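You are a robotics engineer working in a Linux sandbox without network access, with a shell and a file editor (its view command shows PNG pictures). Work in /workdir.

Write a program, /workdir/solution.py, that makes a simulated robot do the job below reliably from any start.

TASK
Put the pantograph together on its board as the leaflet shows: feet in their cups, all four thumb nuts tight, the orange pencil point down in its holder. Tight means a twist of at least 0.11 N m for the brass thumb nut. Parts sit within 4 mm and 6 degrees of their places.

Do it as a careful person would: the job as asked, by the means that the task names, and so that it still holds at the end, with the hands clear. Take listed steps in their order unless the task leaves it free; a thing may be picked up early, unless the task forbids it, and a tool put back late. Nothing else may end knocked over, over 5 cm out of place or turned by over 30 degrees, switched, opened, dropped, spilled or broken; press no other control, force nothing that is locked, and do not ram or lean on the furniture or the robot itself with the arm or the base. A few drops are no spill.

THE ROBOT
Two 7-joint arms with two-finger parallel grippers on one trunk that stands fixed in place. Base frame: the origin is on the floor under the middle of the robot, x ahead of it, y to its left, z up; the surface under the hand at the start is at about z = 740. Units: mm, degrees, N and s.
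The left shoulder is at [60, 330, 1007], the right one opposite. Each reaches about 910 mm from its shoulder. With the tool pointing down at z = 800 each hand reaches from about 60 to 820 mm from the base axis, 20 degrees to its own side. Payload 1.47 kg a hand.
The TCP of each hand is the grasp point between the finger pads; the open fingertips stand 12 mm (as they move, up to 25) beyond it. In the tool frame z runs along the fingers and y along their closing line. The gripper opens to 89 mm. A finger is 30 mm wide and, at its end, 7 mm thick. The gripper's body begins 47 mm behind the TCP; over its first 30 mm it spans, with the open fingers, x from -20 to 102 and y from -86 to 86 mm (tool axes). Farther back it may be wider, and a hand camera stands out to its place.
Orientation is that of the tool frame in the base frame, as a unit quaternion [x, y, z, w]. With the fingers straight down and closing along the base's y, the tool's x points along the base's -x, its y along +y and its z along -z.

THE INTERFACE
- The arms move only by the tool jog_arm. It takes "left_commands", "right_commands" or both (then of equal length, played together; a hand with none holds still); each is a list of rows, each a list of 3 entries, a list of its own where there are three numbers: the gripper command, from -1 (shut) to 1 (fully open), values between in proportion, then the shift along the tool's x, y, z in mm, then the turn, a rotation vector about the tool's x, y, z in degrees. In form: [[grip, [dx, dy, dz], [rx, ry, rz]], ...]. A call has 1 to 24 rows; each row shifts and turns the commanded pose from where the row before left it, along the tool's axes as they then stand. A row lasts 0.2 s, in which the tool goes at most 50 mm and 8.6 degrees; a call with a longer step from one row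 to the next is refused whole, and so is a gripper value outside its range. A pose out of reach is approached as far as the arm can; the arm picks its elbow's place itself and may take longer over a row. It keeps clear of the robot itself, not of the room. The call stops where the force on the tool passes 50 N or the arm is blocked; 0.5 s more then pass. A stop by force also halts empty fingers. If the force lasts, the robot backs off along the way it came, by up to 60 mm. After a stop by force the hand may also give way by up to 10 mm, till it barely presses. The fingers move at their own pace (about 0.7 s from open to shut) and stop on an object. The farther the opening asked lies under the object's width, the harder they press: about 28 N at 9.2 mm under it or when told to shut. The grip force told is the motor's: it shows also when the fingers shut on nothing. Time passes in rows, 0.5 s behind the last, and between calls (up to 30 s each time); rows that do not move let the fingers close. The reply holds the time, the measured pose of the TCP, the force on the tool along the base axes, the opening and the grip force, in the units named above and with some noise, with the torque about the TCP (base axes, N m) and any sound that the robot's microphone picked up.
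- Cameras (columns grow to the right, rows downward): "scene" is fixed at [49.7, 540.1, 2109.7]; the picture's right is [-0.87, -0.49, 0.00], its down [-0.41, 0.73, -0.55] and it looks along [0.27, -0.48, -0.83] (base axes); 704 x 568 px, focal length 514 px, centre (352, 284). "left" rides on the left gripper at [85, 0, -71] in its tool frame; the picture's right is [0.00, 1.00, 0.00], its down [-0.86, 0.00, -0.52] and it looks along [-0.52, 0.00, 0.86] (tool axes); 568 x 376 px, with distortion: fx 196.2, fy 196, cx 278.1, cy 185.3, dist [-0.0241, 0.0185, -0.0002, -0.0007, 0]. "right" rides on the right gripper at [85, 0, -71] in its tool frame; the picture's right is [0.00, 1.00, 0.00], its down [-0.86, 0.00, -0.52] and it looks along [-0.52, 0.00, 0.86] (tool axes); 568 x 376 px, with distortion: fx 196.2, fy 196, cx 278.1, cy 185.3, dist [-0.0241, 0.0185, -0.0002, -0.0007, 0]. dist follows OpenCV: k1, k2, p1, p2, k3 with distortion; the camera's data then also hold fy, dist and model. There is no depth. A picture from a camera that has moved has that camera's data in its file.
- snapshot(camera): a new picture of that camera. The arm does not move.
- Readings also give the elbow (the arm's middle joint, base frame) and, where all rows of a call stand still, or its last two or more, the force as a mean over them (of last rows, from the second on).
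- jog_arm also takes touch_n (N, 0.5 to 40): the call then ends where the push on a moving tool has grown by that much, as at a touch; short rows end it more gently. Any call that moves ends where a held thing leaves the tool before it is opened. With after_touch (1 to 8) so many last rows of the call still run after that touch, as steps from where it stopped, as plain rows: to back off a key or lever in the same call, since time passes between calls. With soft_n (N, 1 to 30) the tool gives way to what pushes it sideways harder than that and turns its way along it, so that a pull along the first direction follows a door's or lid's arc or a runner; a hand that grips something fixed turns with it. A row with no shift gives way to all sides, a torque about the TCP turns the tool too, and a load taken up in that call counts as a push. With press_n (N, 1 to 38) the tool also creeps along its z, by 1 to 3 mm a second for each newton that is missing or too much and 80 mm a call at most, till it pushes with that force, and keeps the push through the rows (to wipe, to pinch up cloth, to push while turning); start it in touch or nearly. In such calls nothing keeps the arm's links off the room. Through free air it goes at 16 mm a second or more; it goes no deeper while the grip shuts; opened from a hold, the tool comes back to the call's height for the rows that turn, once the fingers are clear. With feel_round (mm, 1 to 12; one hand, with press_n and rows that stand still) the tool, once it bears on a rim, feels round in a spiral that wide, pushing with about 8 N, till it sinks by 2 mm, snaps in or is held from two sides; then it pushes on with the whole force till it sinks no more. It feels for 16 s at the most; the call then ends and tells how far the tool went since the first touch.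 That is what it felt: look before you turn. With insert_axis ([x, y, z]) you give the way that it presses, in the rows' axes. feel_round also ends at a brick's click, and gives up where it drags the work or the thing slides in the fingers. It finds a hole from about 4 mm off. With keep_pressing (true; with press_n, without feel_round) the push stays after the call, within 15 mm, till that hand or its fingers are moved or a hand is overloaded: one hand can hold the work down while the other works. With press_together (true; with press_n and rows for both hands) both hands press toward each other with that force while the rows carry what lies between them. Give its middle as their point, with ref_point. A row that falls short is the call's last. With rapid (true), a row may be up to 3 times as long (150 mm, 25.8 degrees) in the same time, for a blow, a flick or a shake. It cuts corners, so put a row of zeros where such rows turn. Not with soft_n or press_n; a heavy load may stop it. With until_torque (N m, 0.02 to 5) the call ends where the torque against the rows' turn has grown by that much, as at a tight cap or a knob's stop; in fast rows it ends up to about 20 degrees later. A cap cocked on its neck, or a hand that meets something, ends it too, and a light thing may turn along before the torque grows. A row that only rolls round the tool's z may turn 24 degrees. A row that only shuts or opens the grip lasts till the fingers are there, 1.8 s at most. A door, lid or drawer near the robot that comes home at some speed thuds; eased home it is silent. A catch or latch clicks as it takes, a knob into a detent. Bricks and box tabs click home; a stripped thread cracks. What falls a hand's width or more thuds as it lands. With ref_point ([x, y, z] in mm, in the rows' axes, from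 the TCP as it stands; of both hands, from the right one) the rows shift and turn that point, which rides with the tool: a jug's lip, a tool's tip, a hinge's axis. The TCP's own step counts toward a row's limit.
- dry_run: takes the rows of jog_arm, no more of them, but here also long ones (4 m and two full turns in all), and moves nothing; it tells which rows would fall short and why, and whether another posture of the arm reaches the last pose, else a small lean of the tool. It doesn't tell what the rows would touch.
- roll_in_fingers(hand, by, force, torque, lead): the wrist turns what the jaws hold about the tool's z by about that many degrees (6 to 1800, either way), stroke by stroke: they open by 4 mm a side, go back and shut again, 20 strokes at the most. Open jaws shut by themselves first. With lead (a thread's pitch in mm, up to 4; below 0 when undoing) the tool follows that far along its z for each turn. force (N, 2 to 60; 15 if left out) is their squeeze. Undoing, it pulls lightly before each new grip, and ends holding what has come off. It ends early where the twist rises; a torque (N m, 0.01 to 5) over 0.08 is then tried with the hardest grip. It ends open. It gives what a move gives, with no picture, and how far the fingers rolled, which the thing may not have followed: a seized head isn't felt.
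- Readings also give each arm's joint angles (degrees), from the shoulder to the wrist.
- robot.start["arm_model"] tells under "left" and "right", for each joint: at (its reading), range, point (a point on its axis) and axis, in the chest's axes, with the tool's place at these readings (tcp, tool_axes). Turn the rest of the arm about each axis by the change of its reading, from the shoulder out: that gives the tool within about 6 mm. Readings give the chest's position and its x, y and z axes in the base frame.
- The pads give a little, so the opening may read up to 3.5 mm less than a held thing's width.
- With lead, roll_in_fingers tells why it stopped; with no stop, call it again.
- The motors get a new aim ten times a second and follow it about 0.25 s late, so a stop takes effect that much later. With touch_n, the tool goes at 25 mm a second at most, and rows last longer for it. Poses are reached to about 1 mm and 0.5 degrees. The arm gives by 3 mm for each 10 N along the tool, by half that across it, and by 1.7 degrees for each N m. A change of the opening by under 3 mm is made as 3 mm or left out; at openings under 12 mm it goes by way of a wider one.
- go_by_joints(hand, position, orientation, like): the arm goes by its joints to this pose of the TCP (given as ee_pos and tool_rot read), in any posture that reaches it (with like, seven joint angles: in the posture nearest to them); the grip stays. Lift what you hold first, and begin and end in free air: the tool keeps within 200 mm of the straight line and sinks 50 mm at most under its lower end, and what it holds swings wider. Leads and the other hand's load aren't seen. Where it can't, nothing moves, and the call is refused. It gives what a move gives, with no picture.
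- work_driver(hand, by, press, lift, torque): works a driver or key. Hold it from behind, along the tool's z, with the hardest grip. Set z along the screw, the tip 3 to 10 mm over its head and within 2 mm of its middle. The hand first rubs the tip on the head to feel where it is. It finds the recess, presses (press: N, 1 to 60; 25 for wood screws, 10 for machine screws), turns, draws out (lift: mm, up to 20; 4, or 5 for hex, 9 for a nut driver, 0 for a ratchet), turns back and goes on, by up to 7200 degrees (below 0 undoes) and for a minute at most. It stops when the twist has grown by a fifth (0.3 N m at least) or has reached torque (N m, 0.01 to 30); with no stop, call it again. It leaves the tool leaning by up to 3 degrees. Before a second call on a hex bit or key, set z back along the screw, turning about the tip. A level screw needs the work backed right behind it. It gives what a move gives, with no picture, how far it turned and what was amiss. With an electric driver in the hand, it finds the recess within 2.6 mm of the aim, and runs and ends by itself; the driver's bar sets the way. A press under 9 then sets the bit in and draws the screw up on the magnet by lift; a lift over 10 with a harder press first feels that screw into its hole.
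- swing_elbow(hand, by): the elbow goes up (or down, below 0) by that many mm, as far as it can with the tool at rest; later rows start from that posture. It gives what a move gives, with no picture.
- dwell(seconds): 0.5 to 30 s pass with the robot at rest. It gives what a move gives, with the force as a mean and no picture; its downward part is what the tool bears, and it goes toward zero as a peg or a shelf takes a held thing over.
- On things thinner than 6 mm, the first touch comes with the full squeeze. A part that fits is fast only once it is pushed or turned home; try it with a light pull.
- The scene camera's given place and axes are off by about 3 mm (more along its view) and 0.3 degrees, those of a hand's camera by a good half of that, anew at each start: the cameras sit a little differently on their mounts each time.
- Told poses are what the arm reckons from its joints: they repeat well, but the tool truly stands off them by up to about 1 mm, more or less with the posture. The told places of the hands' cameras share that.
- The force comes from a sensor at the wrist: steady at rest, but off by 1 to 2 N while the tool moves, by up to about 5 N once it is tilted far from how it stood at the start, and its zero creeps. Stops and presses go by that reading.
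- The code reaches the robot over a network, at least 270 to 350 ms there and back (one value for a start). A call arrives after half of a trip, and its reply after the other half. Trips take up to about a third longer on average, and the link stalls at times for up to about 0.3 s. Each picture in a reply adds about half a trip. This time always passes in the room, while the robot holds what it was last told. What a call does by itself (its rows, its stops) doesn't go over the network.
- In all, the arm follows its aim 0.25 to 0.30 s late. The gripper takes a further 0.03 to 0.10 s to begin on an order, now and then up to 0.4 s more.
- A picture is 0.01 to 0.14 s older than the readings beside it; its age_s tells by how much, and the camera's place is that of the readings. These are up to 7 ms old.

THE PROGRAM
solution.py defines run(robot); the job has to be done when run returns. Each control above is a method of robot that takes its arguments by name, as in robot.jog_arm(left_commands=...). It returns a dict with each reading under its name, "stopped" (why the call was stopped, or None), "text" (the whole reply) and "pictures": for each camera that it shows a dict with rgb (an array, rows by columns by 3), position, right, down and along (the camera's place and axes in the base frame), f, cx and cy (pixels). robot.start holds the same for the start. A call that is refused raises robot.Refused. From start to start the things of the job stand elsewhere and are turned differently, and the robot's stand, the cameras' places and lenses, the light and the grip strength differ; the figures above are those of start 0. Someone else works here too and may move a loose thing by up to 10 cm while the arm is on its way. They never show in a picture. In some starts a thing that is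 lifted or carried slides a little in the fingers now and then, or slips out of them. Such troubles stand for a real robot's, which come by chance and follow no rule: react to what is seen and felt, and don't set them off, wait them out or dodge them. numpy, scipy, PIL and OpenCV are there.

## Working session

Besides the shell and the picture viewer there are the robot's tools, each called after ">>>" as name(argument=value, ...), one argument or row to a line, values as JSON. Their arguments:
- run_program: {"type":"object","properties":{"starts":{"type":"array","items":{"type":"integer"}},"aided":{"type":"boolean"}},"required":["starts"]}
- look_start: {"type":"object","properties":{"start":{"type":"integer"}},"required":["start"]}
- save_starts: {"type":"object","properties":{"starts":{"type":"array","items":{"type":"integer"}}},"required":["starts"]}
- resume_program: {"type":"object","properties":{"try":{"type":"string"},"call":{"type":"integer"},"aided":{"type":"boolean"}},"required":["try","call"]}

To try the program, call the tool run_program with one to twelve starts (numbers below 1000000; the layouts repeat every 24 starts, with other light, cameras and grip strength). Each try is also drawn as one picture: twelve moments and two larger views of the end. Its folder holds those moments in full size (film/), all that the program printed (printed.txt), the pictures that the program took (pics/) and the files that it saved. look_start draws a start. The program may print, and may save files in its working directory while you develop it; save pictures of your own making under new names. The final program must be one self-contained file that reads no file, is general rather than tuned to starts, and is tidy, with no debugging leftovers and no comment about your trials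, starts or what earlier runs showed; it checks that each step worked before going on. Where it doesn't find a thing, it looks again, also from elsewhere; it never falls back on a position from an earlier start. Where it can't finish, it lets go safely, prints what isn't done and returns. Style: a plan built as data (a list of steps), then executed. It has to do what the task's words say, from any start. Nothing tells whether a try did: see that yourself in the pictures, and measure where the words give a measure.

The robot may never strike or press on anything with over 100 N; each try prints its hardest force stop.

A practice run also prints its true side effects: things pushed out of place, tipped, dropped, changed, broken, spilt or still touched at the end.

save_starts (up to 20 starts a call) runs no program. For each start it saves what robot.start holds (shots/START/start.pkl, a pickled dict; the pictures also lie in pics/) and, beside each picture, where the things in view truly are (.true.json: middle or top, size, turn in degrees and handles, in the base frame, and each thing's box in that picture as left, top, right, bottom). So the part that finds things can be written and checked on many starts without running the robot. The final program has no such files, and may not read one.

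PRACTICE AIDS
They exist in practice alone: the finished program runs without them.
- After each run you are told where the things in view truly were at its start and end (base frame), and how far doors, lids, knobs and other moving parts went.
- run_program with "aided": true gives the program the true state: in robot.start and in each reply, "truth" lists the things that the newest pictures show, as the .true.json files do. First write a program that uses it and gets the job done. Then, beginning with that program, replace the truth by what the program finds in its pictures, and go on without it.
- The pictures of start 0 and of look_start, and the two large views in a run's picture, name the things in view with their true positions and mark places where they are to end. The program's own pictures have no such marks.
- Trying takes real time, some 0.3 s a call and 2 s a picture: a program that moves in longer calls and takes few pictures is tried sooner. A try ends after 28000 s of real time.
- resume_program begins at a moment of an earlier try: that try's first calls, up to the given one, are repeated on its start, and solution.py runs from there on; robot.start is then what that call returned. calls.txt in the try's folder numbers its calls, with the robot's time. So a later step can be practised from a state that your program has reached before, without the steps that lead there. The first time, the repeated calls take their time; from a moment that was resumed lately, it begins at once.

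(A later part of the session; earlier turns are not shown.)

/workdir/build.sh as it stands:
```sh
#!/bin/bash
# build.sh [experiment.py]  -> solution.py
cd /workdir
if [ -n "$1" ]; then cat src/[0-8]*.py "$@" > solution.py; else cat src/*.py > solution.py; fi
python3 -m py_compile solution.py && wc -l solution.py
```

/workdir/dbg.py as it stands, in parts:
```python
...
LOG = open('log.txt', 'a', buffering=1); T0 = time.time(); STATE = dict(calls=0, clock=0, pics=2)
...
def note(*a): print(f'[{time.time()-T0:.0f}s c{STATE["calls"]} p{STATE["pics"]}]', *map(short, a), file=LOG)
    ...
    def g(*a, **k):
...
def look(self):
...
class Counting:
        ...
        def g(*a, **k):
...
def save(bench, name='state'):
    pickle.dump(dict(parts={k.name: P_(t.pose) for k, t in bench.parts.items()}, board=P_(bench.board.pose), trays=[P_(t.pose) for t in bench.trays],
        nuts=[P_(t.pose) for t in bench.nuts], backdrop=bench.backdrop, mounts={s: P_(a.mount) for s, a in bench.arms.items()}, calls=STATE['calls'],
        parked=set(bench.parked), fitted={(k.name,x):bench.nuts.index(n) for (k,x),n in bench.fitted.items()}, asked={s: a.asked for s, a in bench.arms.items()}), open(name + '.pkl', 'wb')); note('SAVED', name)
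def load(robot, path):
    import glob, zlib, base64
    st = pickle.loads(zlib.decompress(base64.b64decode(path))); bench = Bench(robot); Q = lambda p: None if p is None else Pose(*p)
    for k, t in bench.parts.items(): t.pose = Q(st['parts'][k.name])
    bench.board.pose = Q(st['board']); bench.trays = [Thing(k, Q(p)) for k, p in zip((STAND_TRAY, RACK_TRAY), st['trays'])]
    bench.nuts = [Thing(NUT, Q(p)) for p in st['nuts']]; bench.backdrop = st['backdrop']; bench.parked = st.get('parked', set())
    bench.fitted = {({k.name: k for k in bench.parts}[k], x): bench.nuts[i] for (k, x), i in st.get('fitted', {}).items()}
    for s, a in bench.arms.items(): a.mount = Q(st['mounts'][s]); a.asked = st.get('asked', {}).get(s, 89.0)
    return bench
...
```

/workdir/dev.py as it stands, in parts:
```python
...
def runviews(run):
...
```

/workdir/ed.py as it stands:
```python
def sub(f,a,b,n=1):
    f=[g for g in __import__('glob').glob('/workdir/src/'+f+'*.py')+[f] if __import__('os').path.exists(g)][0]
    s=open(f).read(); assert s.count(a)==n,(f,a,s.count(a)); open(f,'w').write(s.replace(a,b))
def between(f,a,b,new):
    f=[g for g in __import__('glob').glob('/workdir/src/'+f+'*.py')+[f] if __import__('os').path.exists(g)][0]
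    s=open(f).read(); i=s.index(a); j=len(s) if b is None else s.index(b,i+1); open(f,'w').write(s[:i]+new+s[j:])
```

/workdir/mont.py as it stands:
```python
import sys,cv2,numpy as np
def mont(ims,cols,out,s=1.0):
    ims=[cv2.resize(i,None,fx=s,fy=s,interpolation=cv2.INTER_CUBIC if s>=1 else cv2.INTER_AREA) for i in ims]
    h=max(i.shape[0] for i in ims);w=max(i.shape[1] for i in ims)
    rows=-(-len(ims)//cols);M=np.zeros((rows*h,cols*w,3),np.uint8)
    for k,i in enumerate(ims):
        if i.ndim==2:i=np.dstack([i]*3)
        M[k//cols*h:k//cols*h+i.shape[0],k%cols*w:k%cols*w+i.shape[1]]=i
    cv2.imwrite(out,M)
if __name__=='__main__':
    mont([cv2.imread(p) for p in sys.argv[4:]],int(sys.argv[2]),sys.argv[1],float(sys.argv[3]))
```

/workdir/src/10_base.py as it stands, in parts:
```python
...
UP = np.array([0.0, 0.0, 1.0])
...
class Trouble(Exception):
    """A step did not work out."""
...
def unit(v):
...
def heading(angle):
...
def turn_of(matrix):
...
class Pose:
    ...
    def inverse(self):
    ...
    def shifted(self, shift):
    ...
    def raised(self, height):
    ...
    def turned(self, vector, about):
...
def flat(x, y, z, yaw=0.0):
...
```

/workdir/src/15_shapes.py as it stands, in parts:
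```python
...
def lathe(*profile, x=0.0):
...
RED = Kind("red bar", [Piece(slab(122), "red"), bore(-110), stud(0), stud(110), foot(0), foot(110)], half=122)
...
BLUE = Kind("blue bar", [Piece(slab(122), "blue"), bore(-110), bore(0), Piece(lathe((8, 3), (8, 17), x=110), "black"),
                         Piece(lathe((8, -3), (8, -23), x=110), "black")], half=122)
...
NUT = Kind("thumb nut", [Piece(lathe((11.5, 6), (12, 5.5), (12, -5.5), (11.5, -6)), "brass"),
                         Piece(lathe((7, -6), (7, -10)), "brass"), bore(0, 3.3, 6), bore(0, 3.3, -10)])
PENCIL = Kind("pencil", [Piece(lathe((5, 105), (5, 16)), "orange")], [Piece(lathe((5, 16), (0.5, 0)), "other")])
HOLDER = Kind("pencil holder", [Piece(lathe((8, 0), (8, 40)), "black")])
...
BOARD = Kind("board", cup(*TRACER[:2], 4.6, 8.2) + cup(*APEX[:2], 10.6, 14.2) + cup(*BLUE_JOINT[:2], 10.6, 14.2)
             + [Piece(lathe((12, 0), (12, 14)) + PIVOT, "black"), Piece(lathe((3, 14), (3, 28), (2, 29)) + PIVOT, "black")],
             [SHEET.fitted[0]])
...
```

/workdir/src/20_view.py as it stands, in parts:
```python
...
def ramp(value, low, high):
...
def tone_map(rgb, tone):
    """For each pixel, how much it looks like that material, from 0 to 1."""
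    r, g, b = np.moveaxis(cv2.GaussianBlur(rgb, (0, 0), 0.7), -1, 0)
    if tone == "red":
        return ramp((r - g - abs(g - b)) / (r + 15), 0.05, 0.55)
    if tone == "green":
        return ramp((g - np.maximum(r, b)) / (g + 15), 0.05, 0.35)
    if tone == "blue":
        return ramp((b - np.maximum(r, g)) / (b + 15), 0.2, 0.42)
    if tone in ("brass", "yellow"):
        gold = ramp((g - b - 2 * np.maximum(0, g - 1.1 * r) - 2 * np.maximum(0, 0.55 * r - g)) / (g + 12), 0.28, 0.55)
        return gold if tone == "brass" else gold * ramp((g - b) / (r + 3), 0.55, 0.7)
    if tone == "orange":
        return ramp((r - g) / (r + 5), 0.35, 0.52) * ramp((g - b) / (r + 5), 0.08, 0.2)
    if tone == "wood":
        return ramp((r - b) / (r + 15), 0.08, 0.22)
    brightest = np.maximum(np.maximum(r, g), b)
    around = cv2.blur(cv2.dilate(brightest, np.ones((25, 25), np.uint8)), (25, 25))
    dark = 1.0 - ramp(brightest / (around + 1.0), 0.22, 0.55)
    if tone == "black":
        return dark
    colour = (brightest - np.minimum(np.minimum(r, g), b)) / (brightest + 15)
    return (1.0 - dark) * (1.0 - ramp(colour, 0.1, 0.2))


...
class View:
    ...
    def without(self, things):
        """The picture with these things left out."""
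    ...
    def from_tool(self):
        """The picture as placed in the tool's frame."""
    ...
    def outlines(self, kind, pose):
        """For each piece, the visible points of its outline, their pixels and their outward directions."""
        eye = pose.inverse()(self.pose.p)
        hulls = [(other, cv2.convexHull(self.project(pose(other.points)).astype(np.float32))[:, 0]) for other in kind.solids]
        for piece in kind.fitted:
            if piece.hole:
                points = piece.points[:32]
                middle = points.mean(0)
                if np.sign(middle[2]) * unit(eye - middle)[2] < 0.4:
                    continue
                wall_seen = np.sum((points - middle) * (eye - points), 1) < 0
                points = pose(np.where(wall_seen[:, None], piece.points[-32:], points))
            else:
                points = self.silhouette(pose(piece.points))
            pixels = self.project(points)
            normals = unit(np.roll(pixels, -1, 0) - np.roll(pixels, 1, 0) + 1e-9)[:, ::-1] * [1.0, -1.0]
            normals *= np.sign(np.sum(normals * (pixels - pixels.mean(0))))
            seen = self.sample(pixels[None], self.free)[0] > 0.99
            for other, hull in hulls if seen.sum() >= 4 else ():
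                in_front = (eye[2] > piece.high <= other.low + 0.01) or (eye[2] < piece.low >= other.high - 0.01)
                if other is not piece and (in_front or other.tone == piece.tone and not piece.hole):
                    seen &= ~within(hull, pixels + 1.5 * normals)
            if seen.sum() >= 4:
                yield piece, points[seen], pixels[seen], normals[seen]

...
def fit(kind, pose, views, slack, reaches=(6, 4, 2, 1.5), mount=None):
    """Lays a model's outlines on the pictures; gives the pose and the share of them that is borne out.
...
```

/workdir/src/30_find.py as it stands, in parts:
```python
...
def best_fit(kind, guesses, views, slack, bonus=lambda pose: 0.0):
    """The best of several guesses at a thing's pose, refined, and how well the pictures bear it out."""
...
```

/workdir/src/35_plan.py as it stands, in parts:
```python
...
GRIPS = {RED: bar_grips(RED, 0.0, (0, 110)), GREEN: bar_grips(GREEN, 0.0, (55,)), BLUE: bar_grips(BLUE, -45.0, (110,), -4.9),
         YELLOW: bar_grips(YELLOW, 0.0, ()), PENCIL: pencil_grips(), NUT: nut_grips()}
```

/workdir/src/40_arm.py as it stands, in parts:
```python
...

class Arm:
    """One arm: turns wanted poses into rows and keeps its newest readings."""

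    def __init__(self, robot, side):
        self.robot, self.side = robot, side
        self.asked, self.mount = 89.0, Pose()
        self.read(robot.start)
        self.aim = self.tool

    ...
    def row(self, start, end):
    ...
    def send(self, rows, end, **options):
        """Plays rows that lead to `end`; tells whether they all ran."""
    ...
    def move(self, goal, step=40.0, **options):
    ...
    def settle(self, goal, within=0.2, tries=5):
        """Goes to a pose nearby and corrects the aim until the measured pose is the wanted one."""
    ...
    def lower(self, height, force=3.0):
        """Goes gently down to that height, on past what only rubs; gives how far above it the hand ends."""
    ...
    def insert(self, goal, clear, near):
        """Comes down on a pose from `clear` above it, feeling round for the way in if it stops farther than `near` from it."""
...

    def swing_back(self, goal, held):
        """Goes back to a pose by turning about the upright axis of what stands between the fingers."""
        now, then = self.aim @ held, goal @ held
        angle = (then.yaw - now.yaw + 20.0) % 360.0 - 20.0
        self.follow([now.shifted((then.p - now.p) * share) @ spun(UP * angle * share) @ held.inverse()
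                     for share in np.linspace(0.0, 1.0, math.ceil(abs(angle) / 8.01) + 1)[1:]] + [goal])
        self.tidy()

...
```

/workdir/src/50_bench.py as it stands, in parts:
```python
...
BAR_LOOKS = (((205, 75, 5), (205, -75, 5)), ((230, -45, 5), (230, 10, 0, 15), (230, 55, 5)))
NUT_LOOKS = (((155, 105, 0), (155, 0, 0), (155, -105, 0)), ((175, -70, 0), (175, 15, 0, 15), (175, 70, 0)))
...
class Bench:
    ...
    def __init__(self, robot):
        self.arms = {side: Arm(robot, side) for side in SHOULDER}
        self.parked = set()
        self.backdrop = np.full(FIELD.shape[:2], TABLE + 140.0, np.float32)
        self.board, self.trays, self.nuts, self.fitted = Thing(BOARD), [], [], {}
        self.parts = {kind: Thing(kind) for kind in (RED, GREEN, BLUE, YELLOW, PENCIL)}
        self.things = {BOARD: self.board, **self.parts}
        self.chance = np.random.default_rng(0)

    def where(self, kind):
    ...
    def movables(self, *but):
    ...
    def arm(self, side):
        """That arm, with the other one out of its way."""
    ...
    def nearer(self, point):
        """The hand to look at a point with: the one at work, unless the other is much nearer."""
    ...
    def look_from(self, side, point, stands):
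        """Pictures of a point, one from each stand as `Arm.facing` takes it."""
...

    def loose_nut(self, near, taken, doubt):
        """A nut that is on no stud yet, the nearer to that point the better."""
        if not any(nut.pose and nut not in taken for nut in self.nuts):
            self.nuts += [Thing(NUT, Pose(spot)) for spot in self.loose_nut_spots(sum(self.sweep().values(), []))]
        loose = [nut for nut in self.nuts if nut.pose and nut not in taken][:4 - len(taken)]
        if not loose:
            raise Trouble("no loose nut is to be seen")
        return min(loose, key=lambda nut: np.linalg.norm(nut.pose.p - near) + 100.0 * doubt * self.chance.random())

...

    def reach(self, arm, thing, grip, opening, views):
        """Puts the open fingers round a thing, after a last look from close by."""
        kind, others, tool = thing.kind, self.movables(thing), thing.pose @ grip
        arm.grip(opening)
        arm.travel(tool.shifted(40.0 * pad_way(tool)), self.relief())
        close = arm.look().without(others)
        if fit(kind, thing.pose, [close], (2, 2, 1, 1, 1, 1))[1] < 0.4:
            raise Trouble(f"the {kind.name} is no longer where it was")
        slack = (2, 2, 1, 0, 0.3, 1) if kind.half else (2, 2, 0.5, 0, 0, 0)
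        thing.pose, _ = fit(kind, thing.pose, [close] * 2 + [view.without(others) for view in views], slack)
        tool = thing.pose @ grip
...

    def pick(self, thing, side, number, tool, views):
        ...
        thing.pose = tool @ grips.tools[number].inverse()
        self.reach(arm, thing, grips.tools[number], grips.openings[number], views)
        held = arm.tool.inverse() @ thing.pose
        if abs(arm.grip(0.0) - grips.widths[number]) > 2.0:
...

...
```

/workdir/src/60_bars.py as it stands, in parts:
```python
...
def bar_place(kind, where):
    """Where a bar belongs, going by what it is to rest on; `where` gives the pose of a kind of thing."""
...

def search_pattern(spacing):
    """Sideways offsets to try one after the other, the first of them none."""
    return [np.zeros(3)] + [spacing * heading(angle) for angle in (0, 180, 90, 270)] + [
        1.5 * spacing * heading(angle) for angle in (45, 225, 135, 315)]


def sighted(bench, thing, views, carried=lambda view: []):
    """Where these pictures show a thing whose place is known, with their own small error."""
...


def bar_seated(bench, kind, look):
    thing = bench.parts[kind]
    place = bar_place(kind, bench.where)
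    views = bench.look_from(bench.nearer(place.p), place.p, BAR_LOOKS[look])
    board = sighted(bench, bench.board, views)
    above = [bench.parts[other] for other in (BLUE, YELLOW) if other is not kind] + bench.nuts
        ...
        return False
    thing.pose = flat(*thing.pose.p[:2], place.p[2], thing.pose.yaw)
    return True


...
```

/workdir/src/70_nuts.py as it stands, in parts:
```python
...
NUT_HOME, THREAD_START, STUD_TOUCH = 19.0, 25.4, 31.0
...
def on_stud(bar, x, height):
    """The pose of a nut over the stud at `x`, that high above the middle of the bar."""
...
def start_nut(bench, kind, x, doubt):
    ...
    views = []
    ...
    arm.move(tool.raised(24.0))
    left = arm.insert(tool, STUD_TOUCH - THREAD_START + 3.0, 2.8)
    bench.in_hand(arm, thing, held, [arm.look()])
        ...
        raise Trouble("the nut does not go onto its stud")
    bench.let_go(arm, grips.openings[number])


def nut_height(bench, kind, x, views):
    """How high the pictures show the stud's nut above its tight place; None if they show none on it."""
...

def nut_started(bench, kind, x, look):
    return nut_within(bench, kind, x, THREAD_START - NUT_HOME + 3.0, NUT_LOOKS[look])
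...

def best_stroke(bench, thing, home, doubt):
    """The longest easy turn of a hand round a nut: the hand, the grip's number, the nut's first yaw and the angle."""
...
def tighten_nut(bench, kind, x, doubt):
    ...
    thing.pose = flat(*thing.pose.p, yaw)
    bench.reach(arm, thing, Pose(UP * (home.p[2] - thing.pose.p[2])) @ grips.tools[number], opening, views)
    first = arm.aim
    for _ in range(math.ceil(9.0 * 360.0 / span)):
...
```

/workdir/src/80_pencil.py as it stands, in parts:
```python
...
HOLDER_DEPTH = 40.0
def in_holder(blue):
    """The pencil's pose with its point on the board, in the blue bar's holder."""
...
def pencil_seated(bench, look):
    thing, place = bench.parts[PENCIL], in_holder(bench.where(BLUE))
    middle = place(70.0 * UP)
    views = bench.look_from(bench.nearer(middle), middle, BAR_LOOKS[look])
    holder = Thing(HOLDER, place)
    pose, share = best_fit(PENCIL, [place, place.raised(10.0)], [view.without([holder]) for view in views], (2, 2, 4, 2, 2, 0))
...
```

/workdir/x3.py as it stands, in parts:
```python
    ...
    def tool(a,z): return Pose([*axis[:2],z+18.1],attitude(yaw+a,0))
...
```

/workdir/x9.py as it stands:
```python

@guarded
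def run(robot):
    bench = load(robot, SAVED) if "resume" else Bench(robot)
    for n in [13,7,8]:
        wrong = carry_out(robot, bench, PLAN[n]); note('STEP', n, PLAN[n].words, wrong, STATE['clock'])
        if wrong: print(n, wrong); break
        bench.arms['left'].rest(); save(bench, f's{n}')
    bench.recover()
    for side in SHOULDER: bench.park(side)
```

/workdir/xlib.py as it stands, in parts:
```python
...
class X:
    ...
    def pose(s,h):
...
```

View /workdir/v/a.png

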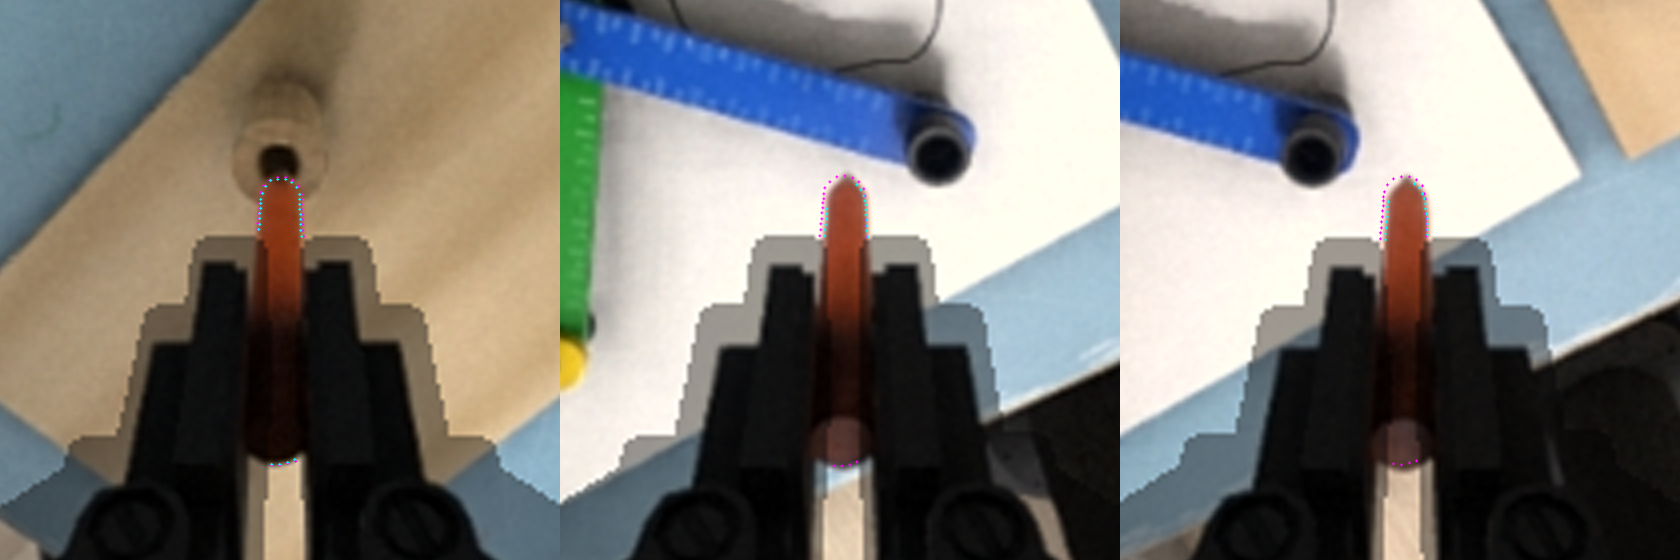

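```bash
cd /workdir && cat t1.py | head -40; python3 - <<'E'
import sys; sys.path.insert(0,'/workdir')
from ed import *
sub('20','''    if tone == "orange":
        return ramp((r - g) / (r + 5), 0.35, 0.52) * ramp((g - b) / (r + 5), 0.08, 0.2)
''','''    if tone == "reddish":
        return ramp((r - g) / (r + 5), 0.25, 0.45)
    if tone == "orange":
        return ramp((r - g) / (r + 5), 0.35, 0.52) * ramp((g - b) / (r + 5), 0.08, 0.2)
''')
sub('15','lathe((5, 105), (5, 16)), "orange")','lathe((5, 105), (5, 16)), "reddish")')
sub('20','''            for other, hull in hulls if seen.sum() >= 4 else ():''','''            if piece.tone == "brass" and abs(unit(eye)[2]) > 0.89:      # seen this flat, its wall mirrors the ground
                seen &= abs(pose.inverse()(points)[:, 2] - (piece.high if eye[2] > 0 else piece.low)) < 1.2
            for other, hull in hulls if seen.sum() >= 4 else ():''')
E
cat > t12.py <<'E'
from dev import *
V=runviews('022'); W=runviews('019'); g=GRIPS[NUT]
for VV,n,num in [(V,21,1162),(V,22,1162),(V,23,1162),(V,24,1162),(V,44,1162),(V,45,1162),(V,46,1162),(V,47,1162),(V,15,1493),(V,16,1493),(V,38,1377),(V,39,1377),(W,13,1006),(W,14,1006),(W,15,1006),(W,16,1006),(W,17,1006)]:
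    v=VV[n].from_tool(); h=g.tools[num].inverse()
    p,s=fit(NUT,h,[v],[.8,.4,1.5,0,2,0],(4,3,2,1.5,1.5))
    q,s2=best_fit(NUT,[h.shifted([x,0,0]) for x in (0,-8,8)]+[h.shifted([0,0,5])]+[h.turned([0,a,0],np.array([0,0,18.])) for a in (-8,8)],[v],[5,2.5,5,0,10,0])
    print(n,(h.inverse()@p).p,turn_of(h.R.T@p.R)[1].round(1),round(s,2),'|',(h.inverse()@q).p,turn_of(h.R.T@q.R)[1].round(1),round(s2,2))
h=GRIPS[PENCIL].tools[36].inverse()
for n in (6,7,8):
    p,s=fit(PENCIL,h,[V[n].from_tool()],[.8,.4,1.5,0,2,0],(4,3,2,1.5,1.5)); print(n,(h.inverse()@p).p,turn_of(h.R.T@p.R)[1].round(1),round(s,2))
E
python3 t12.py
```

```text
from dev import *
for run in RUNS:
    s,V,B=calibrated(run); S=[v for v in V if v.tag=='survey']; T={t['name'].split()[0]:t for t in things(s)}
    t0=time.time(); o=f'{s:2d}'; known=[]
    for k in (RED,GREEN,BLUE,YELLOW):
        t=T[k.name.split()[0]]; p=find_bar(k,S)
        if p is None: o+=' NONE'; continue
        c=p([0,0,{RED:2,GREEN:2,BLUE:-3,YELLOW:0}[k]]); known.append((k,p))
        o+=f' |{k.name[0]} {np.round(c-t["centre"]).astype(int)} {wrap(p.yaw-t["yaw"]):.0f} {p.tilt:.0f}/{t["tilt"]}'
    p=find_pencil(S); o+=f' |p {np.round(p(52.5*UP)-T["jumbo"]["centre"]).astype(int)} {p.tilt:.0f}' if p else ' NONE'
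    print(o,f'{time.time()-t0:.1f}s'); t0=time.time()
21 [ 0.04  0.49 -0.37] -0.3 0.88 | [-1.81  0.72 -4.81] 3.3 0.92
22 [-0.32 -0.06 -0.09] -0.5 0.85 | [-1.59 -0.07 -3.24] 1.4 0.88
23 [ 0.05 -0.05 -0.43] -0.2 0.84 | [-2.16  0.06 -5.69] 4.6 0.87
24 [-0.17 -0.05 -0.  ] -0.3 0.76 | [-0.46 -0.04 -0.8 ] -0.9 0.78
44 [ 0.41 -0.61 -0.98] -0.1 0.88 | [-0.85 -0.78 -4.22] 1.7 0.92
45 [-0.15 -0.05 -0.21] -0.4 0.88 | [-0.97 -0.07 -2.29] 0.6 0.89
46 [ 0.05  0.17 -0.32] -0.2 0.84 | [-2.27  0.35 -5.7 ] 5.8 0.87
47 [ 0.31  0.19 -0.45] 0.1 0.88 | [ 0.45  0.31 -0.26] -0.6 0.88
15 [ 0.19 -0.05 -0.6 ] 1.2 0.85 | [ 4.   -0.12 -4.06] 0.1 0.97
16 [ 0.11 -0.02 -0.28] 1.2 0.78 | [ 5.49 -0.14 -5.04] -1.0 0.98
38 [-0.17  0.08 -0.47] 0.4 0.87 | [-1.22  0.24  1.26] 2.7 0.89
39 [0.27 0.42 0.05] 1.0 0.85 | [ 3.56  0.65 -5.94] -2.6 0.86
13 [-0.32 -0.51 -0.56] -0.8 0.82 | [-2.86 -0.96 -3.22] 1.9 0.91
14 [-0.51 -0.04  0.44] -0.5 0.89 | [-3.6   0.02 -2.6 ] 1.4 0.94
15 [-0.45  0.04  0.29] -0.3 0.9 | [-3.21  0.07 -2.41] 1.6 0.95
16 [-0.39 -0.2   0.38] -0.2 0.88 | [-2.8  -0.33 -1.97] 1.6 0.92
17 [-0.17 -0.08  0.1 ] -0.3 0.84 | [-2.9  -0.1  -2.45] 1.3 0.87
6 [-0.25  0.43  0.28] 0.1 0.7
7 [-0.35 -0.11  0.21] -0.4 0.79
8 [-0.34 -0.18  0.24] -0.8 0.71
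```

```bash
cd /workdir && python3 - <<'E'
import sys; sys.path.insert(0,'/workdir')
from ed import *
between('50','        slack = np.array([3, 0.3','        thing.pose = arm.tool @ pose','''        slack = np.array([3, 0.3, 1.5, 0.2, 1, 0.1] if thing.kind.half else [0.8, 0.4, 1.5, 0, 2, 0])
        if abs(held.R[1, 1]) < 0.7:
            slack = slack[[0, 2, 1, 3, 5, 4]]
        pose, support = fit(thing.kind, held, views, slack, (4, 3, 2, 1.5, 1.5))
        if support < 0.65:
            guesses = [held.shifted(-arm.tool.R[2] * [slid, 0, slid]) for slid in (0, 3, 6)]
            guesses += [held.shifted([slid, 0, 0]) for slid in (-8, 8)]
            guesses += [held.turned([0, angle, 0], np.array([0, 0, 18.0])) for angle in (-8, 8)]
            other, better = best_fit(thing.kind, guesses, views, slack * (5.0 if thing.kind.half else 1.5))
            if better > support + 0.1:
                pose, support = other, better
''')
E
cat > x4.py <<'E'

def insert(self, goal, clear, near):
    def feel(tag):
        t=STATE['clock']
        self.send([self.row(self.aim, self.aim)] * 2, self.aim, press_n=8.0, feel_round=3.5, insert_axis=(-self.aim.R[2]).tolist()); self.aim = self.tool
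        note(tag, self.tool.p - goal.p, self.force, STATE['clock']-t, 'STOPPED', self.reply['stopped'], [k for k in self.reply if not k.startswith(('left','right'))]); print(self.reply['text'], file=LOG)
    self.settle(goal.shifted([1.5,1.5,0]).raised(clear)); note('lower', self.lower(goal.p[2] - 2.0)-2.0, self.tool.p - goal.p)
    feel('off2'); feel('again'); self.look()
    self.move(self.aim.raised(clear+2),3.0); self.settle(goal.raised(clear)); note('lower', self.lower(goal.p[2] - 2.0)-2.0, self.tool.p - goal.p)
    feel('centred')
    return self.tool.p[2] - goal.p[2]
Arm.insert=insert
E
./plan.sh "[7,8]" resume; ./build.sh src/90_plan.py dbg.py st.py x4.py x9.py
```

```text
1773 solution.py
1785 solution.py
```

>>> resume_program(
  try="018_start5",
  call=298,
)

```text
start 5: the program ran to its end; ended at 988 s after 217 calls; force stops 0; side effects: none; picture: runs/023_start5/film.png
truly, at the start (base frame, mm): pantograph board middle [717.0, 89.0, 760.0], turned -88.0 degrees; red pantograph bar middle [727.0, 450.0, 768.0], turned 0.0 degrees; green pantograph bar middle [708.0, 365.0, 764.0], turned 169.0 degrees; blue pantograph bar middle [735.0, -150.0, 770.0], turned 0.0 degrees; yellow pantograph bar middle [735.0, -210.0, 773.0], turned 0.0 degrees; jumbo pencil middle [737.0, 511.0, 801.0], turned -90.0 degrees; brass thumb nut middle [596.0, -335.0, 748.0], turned -21.0 degrees; brass thumb nut middle [713.0, -313.0, 752.0], turned 175.0 degrees; brass thumb nut middle [617.0, -212.0, 757.0], turned -164.0 degrees; brass thumb nut middle [883.0, -244.0, 752.0], turned -117.0 degrees; upper bar board middle [735.0, -210.0, 755.0], turned -90.0 degrees
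truly, at the end (base frame, mm): pantograph board middle [714.0, 90.0, 760.0], turned -88.0 degrees; red pantograph bar middle [731.0, 182.0, 771.0], turned -40.0 degrees; green pantograph bar middle [694.0, 70.0, 771.0], turned -40.0 degrees; blue pantograph bar middle [736.0, 35.0, 772.0], turned -136.0 degrees; yellow pantograph bar middle [692.0, 144.0, 775.0], turned 44.0 degrees; jumbo pencil middle [737.0, 511.0, 801.0], turned -90.0 degrees; brass thumb nut middle [596.0, -335.0, 748.0], turned -21.0 degrees; brass thumb nut middle [713.0, -313.0, 752.0], turned 175.0 degrees; brass thumb nut middle [617.0, -212.0, 757.0], turned -164.0 degrees; brass thumb nut middle [815.0, 111.0, 792.0], turned 120.0 degrees; lower bar board middle [727.0, 450.0, 765.0], turned -90.0 degrees; upper bar board middle [735.0, -210.0, 755.0], turned -90.0 degrees
8 the thumb nut is no longer where it was
```

```bash
cd /workdir && cat runs/023_start5/log.txt | grep -v "changed by as much" | grep -v "^right\|^left\|^chest\|  fit" | cut -c1-260 | tail -120
```

```text
[29s c10 p5] nut_spots (. . .) -> ([ 883. -244.  755.])
[30s c10 p5] find_nut (. . .) [ 883. -244.  755.] -> <[ 884.2 -244.   753.2] y0.1 t56.4>
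[30s c10 p5] locate thumb nut -> (. . .)
[31s c10 p5] relay -> (18.01 right 1493 <[626.5  59.6 763.9] y-40.0 t20.0>)
[60s c23 p7] in_hand right thumb nut <[-7.9 -0.  20.7] y-179.4 t89.7> (.) -> <[-8.3 -0.1 21. ] y-179.8 t89.0>
[60s c23 p7] pick thumb nut right 1493 <[ 879.5 -243.9  774.8] y1.1 t146.4> (. . .) -> <[-8.3 -0.1 21. ] y-179.8 t89.0>
[85s c29 p8] in_hand right thumb nut <[-8.3 -0.1 21. ] y-179.8 t89.0> (.) -> <[-8.  -0.  21.2] y-179.8 t88.6>
[100s c33 p8] put_down right thumb nut <[-8.3 -0.1 21. ] y-179.8 t89.0> <[626.5  59.6 763.9] y-40.0 t20.0> 34.00 -> None
[141s c47 p11] nut_spots (. . .) -> ([625.  59. 755.])
[141s c47 p11] find_nut (. . .) [625.  59. 755.] -> <[625.1  60.8 761.9] y0.0 t0.9>
[141s c47 p11] locate thumb nut -> (. . .)
[192s c68 p13] in_hand left thumb nut <[-11.   -0.   18.1] y0.1 t150.1> (.) -> <[-11.1  -0.6  17.8] y0.1 t150.4>
[192s c68 p13] pick thumb nut left 1162 <[625.4  61.1 783.2] y45.0 t150.0> (. . .) -> <[-11.1  -0.6  17.8] y0.1 t150.4>
[214s c74 p15] in_hand left thumb nut <[-11.1  -0.6  17.8] y0.1 t150.4> (. .) -> <[-11.2  -0.1  17.2] y0.1 t150.2>
[259s c83 p15] lower 4.14 [1.43 0.97 4.14]
[297s c84 p15] STOP left stopped in row 2 (left hand): it sank and bears again, or is held from two sides; the commanded pose is now the measured one
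[297s c84 p15] off2 [ 0.13  3.17 -0.16] [1.5 0.7 0.4] 7.90 STOPPED stopped in row 2 (left hand): it sank and bears again, or is held from two sides; the commanded pose is now the measured one [..]
clock: 712.8
the left tool went since the first touch: [-1.0, 2.4, -0.2]
stopped in row 2 (left hand): it sank and bears again, or is held from two sides; the commanded pose is now the measured one
[316s c85 p15] STOP left stopped in row 2 (left hand): it sank and bears again, or is held from two sides; the commanded pose is now the measured one
[316s c85 p15] again [-2.57  2.07 -0.76] [1.  0.3 1.2] 4.60 STOPPED stopped in row 2 (left hand): it sank and bears again, or is held from two sides; the commanded pose is now the measured one [..]
clock: 717.4
the left tool went since the first touch: [-3.1, -0.6, -0.3]
stopped in row 2 (left hand): it sank and bears again, or is held from two sides; the commanded pose is now the measured one
[378s c95 p16] lower 0.34 [ 0.23 -0.23  0.34]
[403s c96 p16] STOP left stopped in row 2 (left hand): it sank and bears again, or is held from two sides; the commanded pose is now the measured one
[403s c96 p16] centred [-2.97  0.17 -0.76] [ 1.2  0.6 -0.3] 5.60 STOPPED stopped in row 2 (left hand): it sank and bears again, or is held from two sides; the commanded pose is now the measured one [..]
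clock: 738.6
the left tool went since the first touch: [-3.1, 0.3, -0.2]
stopped in row 2 (left hand): it sank and bears again, or is held from two sides; the commanded pose is now the measured one
[411s c98 p17] in_hand left thumb nut <[-11.2  -0.1  17.2] y0.1 t150.2> (.) -> <[-11.2  -0.1  16.5] y0.1 t150.0>
[411s c98 p17] start red bar 110.00 -0.76 [-2.97  0.37 -0.76] [1.5 0.3 0.1] <[814.4 110.9 794.3] y-15.5 t1.3>
[444s c111 p20] nut_height red bar 110.00 0.84 [-3.19  0.32  6.32]
[444s c111 p20] STEP 7 set a nut on the red bar's end stud None 765.50
[446s c112 p20] SAVED s7
[447s c112 p20] stroke left <[ 0.5  0.  21.2] y0.0 t150.0> 15.81 64.00
[484s c124 p23] RETRY tighten the nut on the red bar's end stud the thumb nut is no longer where it was
[489s c126 p23] stroke left <[-3.4  0.  21.8] y0.0 t150.0> 23.81 80.00
[525s c139 p26] RETRY tighten the nut on the red bar's end stud the thumb nut is no longer where it was
[530s c141 p26] stroke left <[-3.4  0.  21.8] y0.0 t150.0> 23.81 80.00
[567s c154 p29] RETRY tighten the nut on the red bar's end stud the thumb nut is no longer where it was
[572s c156 p29] stroke left <[-0.8  0.  23.3] y0.0 t150.0> 15.81 64.00
[606s c168 p32] RETRY tighten the nut on the red bar's end stud the thumb nut is no longer where it was
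[611s c170 p32] stroke left <[-8.1  0.  22. ] y0.0 t150.0> 23.81 80.00
[647s c183 p35] RETRY tighten the nut on the red bar's end stud the thumb nut is no longer where it was
[652s c185 p35] stroke left <[ 0.5  0.  21.2] y0.0 t150.0> 15.81 64.00
[689s c197 p38] RETRY tighten the nut on the red bar's end stud the thumb nut is no longer where it was
[693s c199 p38] stroke left <[-0.4  0.  19.8] y0.0 t155.0> 15.81 64.00
[731s c211 p41] RETRY tighten the nut on the red bar's end stud the thumb nut is no longer where it was
[731s c211 p41] STEP 8 tighten the nut on the red bar's end stud the thumb nut is no longer where it was 975.90
```

```bash
cd /workdir
python3 - <<'E'
import sys; sys.path.insert(0,'/workdir')
from ed import *
between('40','    def insert(','    def swing_back','''    def insert(self, goal, depth, spacing):
        """Comes down on a pose at the bottom of a fit that deep, trying round about; tells whether it got in."""
        highest = 0.0
        for offset in search_pattern(spacing) + [np.zeros(3)]:
            self.settle(goal.shifted(offset).raised(depth + 3.5))
            left = self.lower(goal.p[2] - 2.5) - 2.5
            note("insert", offset, left, self.tool.p - goal.p, self.force)
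            if left < max(0.4 * depth, highest - 0.65 * depth):
                return True
            highest = max(highest, left)
            self.move(self.aim.raised(depth + 5.0 - left), 4.0)
        return False

''')
sub('40','''class Arm:''','''def search_pattern(spacing):
    """Sideways offsets to try one after the other, the first of them none."""
    return [np.zeros(3)] + [spacing * heading(angle) for angle in (0, 180, 90, 270)] + [
        1.5 * spacing * heading(angle) for angle in (45, 225, 135, 315)]


class Arm:''')
between('60','def search_pattern','def sighted','')
between('70','    left = arm.insert','    bench.let_go','''    if not arm.insert(tool, STUD_TOUCH - THREAD_START, 1.2):
        raise Trouble("the nut does not go onto its stud")
    thing.pose = arm.tool @ held
''')
between('80','    left = arm.insert','    bench.let_go','''    if not arm.insert(tool, HOLDER_DEPTH, 2.5):
        raise Trouble("the pencil does not go into its holder")
    thing.pose = arm.tool @ held
''')
sub('50','''    def reach(self, arm, thing, grip, opening, views):
        """Puts the open fingers round a thing, after a last look from close by."""
        kind, others, tool = thing.kind, self.movables(thing), thing.pose @ grip''','''    def reach(self, arm, thing, grip, opening, views, others):
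        """Puts the open fingers round a thing, after a last look from close by in which `others` may hide it."""
        kind, tool = thing.kind, thing.pose @ grip''')
sub('50','grips.openings[number], views)\n        held','grips.openings[number], views, self.movables(thing))\n        held')
sub('70','opening, views)\n','opening, views, [])\n')
# follow the board
sub('50','''        self.things = {BOARD: self.board, **self.parts}
''','''        self.things, self.seated = {BOARD: self.board, **self.parts}, {self.board}
''')
sub('50','''    def loose_nut(self''','''    def inspect(self, point, stands):
        """Pictures of a point on the board. The board slides easily: what sits on it is moved to where they show it."""
        views = self.look_from(self.nearer(point), point, stands)
        guide = self.parts[RED] if self.parts[RED] in self.seated else self.board
        hiding = [thing for thing in self.movables(guide) if thing.pose.p[2] > guide.pose.p[2]]
        pose, share = fit(guide.kind, guide.pose, [view.without(hiding) for view in views], (4, 4, 1, 0, 0, 1), (8, 5, 3, 2, 1.5))
        move = flat(*pose.p[:2], guide.pose.p[2], pose.yaw) @ guide.pose.inverse()
        note("inspect", share, move(point) - point, move.yaw)
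        if share > 0.5 and np.linalg.norm(move(point) - point) > 1.5:
            for thing in self.seated:
                thing.pose = move @ thing.pose
        return views

    def loose_nut(self''')
sub('60','''    thing = bench.parts[kind]
    place = bar_place(kind, bench.where)
    views = bench.look_from(bench.nearer(place.p), place.p, BAR_LOOKS[look])
''','''    thing = bench.parts[kind]
    views = bench.inspect(bar_place(kind, bench.where).p, BAR_LOOKS[look])
    place = bar_place(kind, bench.where)
''')
sub('60','''thing.pose.yaw)
    return True''','''thing.pose.yaw)
    bench.seated.add(thing)
    return True''')
between('70','def nut_height','def best_stroke','''def nut_on_stud(bench, kind, x, look, highest=THREAD_START + 3.0):
    """Whether pictures show the nut on its stud, no higher than that."""
    thing = bench.fitted[kind, x]
    views = bench.inspect(on_stud(bench.where(kind), x, NUT_HOME).p, NUT_LOOKS[look])
    views = [view.without([nut for nut in bench.nuts if nut is not thing]) for view in views]
    guesses = [on_stud(bench.where(kind), x, height) for height in (NUT_HOME, THREAD_START, STUD_TOUCH)]
    pose, share = best_fit(NUT, guesses, views, (2, 2, 3, 0, 0, 0))
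    miss = pose.p - on_stud(bench.where(kind), x, 0.0).p
    note("nut_on_stud", kind.name, x, share, miss)
    if share < 0.35 or np.linalg.norm(miss[:2]) > 4.0 or not NUT_HOME - 2.5 < miss[2] < highest:
        return False
    thing.pose = pose
    bench.seated.add(thing)
    return True


def nut_down(bench, kind, x, look):
    return nut_on_stud(bench, kind, x, look, NUT_HOME + 2.5)


''')
sub('90','nut_started','nut_on_stud')
sub('80','''    thing, place = bench.parts[PENCIL], in_holder(bench.where(BLUE))
    middle = place(70.0 * UP)
    views = bench.look_from(bench.nearer(middle), middle, BAR_LOOKS[look])
''','''    views = bench.inspect(in_holder(bench.where(BLUE))(70.0 * UP), BAR_LOOKS[look])
    thing, place = bench.parts[PENCIL], in_holder(bench.where(BLUE))
''')
sub('dbg.py',"parked=set(bench.parked),","parked=set(bench.parked), seated=[t in bench.seated for t in [*bench.parts.values(),*bench.nuts]],")
sub('dbg.py',"    for s, a in bench.arms.items(): a.mount","    bench.seated |= {t for t, s in zip([*bench.parts.values(),*bench.nuts], st.get('seated', [1,1,1,1])) if s}\n    for s, a in bench.arms.items(): a.mount")
E
./plan.sh "[7,8]" resume
```

```text
1778 solution.py
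```

>>> resume_program(
  try="018_start5",
  call=298,
)

```text
start 5: the program ran to its end; ended at 1817 s after 741 calls; force stops 0; side effects: none; picture: runs/024_start5/film.png
truly, at the start (base frame, mm): pantograph board middle [717.0, 89.0, 760.0], turned -88.0 degrees; red pantograph bar middle [727.0, 450.0, 768.0], turned 0.0 degrees; green pantograph bar middle [708.0, 365.0, 764.0], turned 169.0 degrees; blue pantograph bar middle [735.0, -150.0, 770.0], turned 0.0 degrees; yellow pantograph bar middle [735.0, -210.0, 773.0], turned 0.0 degrees; jumbo pencil middle [737.0, 511.0, 801.0], turned -90.0 degrees; brass thumb nut middle [596.0, -335.0, 748.0], turned -21.0 degrees; brass thumb nut middle [713.0, -313.0, 752.0], turned 175.0 degrees; brass thumb nut middle [617.0, -212.0, 757.0], turned -164.0 degrees; brass thumb nut middle [883.0, -244.0, 752.0], turned -117.0 degrees; upper bar board middle [735.0, -210.0, 755.0], turned -90.0 degrees
truly, at the end (base frame, mm): pantograph board middle [710.0, 91.0, 760.0], turned -87.0 degrees; red pantograph bar middle [725.0, 184.0, 771.0], turned -39.0 degrees; green pantograph bar middle [689.0, 72.0, 771.0], turned -39.0 degrees; blue pantograph bar middle [732.0, 37.0, 772.0], turned -136.0 degrees; yellow pantograph bar middle [686.0, 145.0, 775.0], turned 45.0 degrees; jumbo pencil middle [737.0, 511.0, 801.0], turned -90.0 degrees; brass thumb nut middle [596.0, -335.0, 748.0], turned -21.0 degrees; brass thumb nut middle [713.0, -313.0, 752.0], turned 175.0 degrees; brass thumb nut middle [617.0, -212.0, 757.0], turned -164.0 degrees; brass thumb nut middle [810.0, 114.0, 786.0], turned 94.0 degrees; lower bar board middle [727.0, 450.0, 765.0], turned -90.0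 degrees; upper bar board middle [735.0, -210.0, 755.0], turned -90.0 degrees
8 the pictures do not show it done
```

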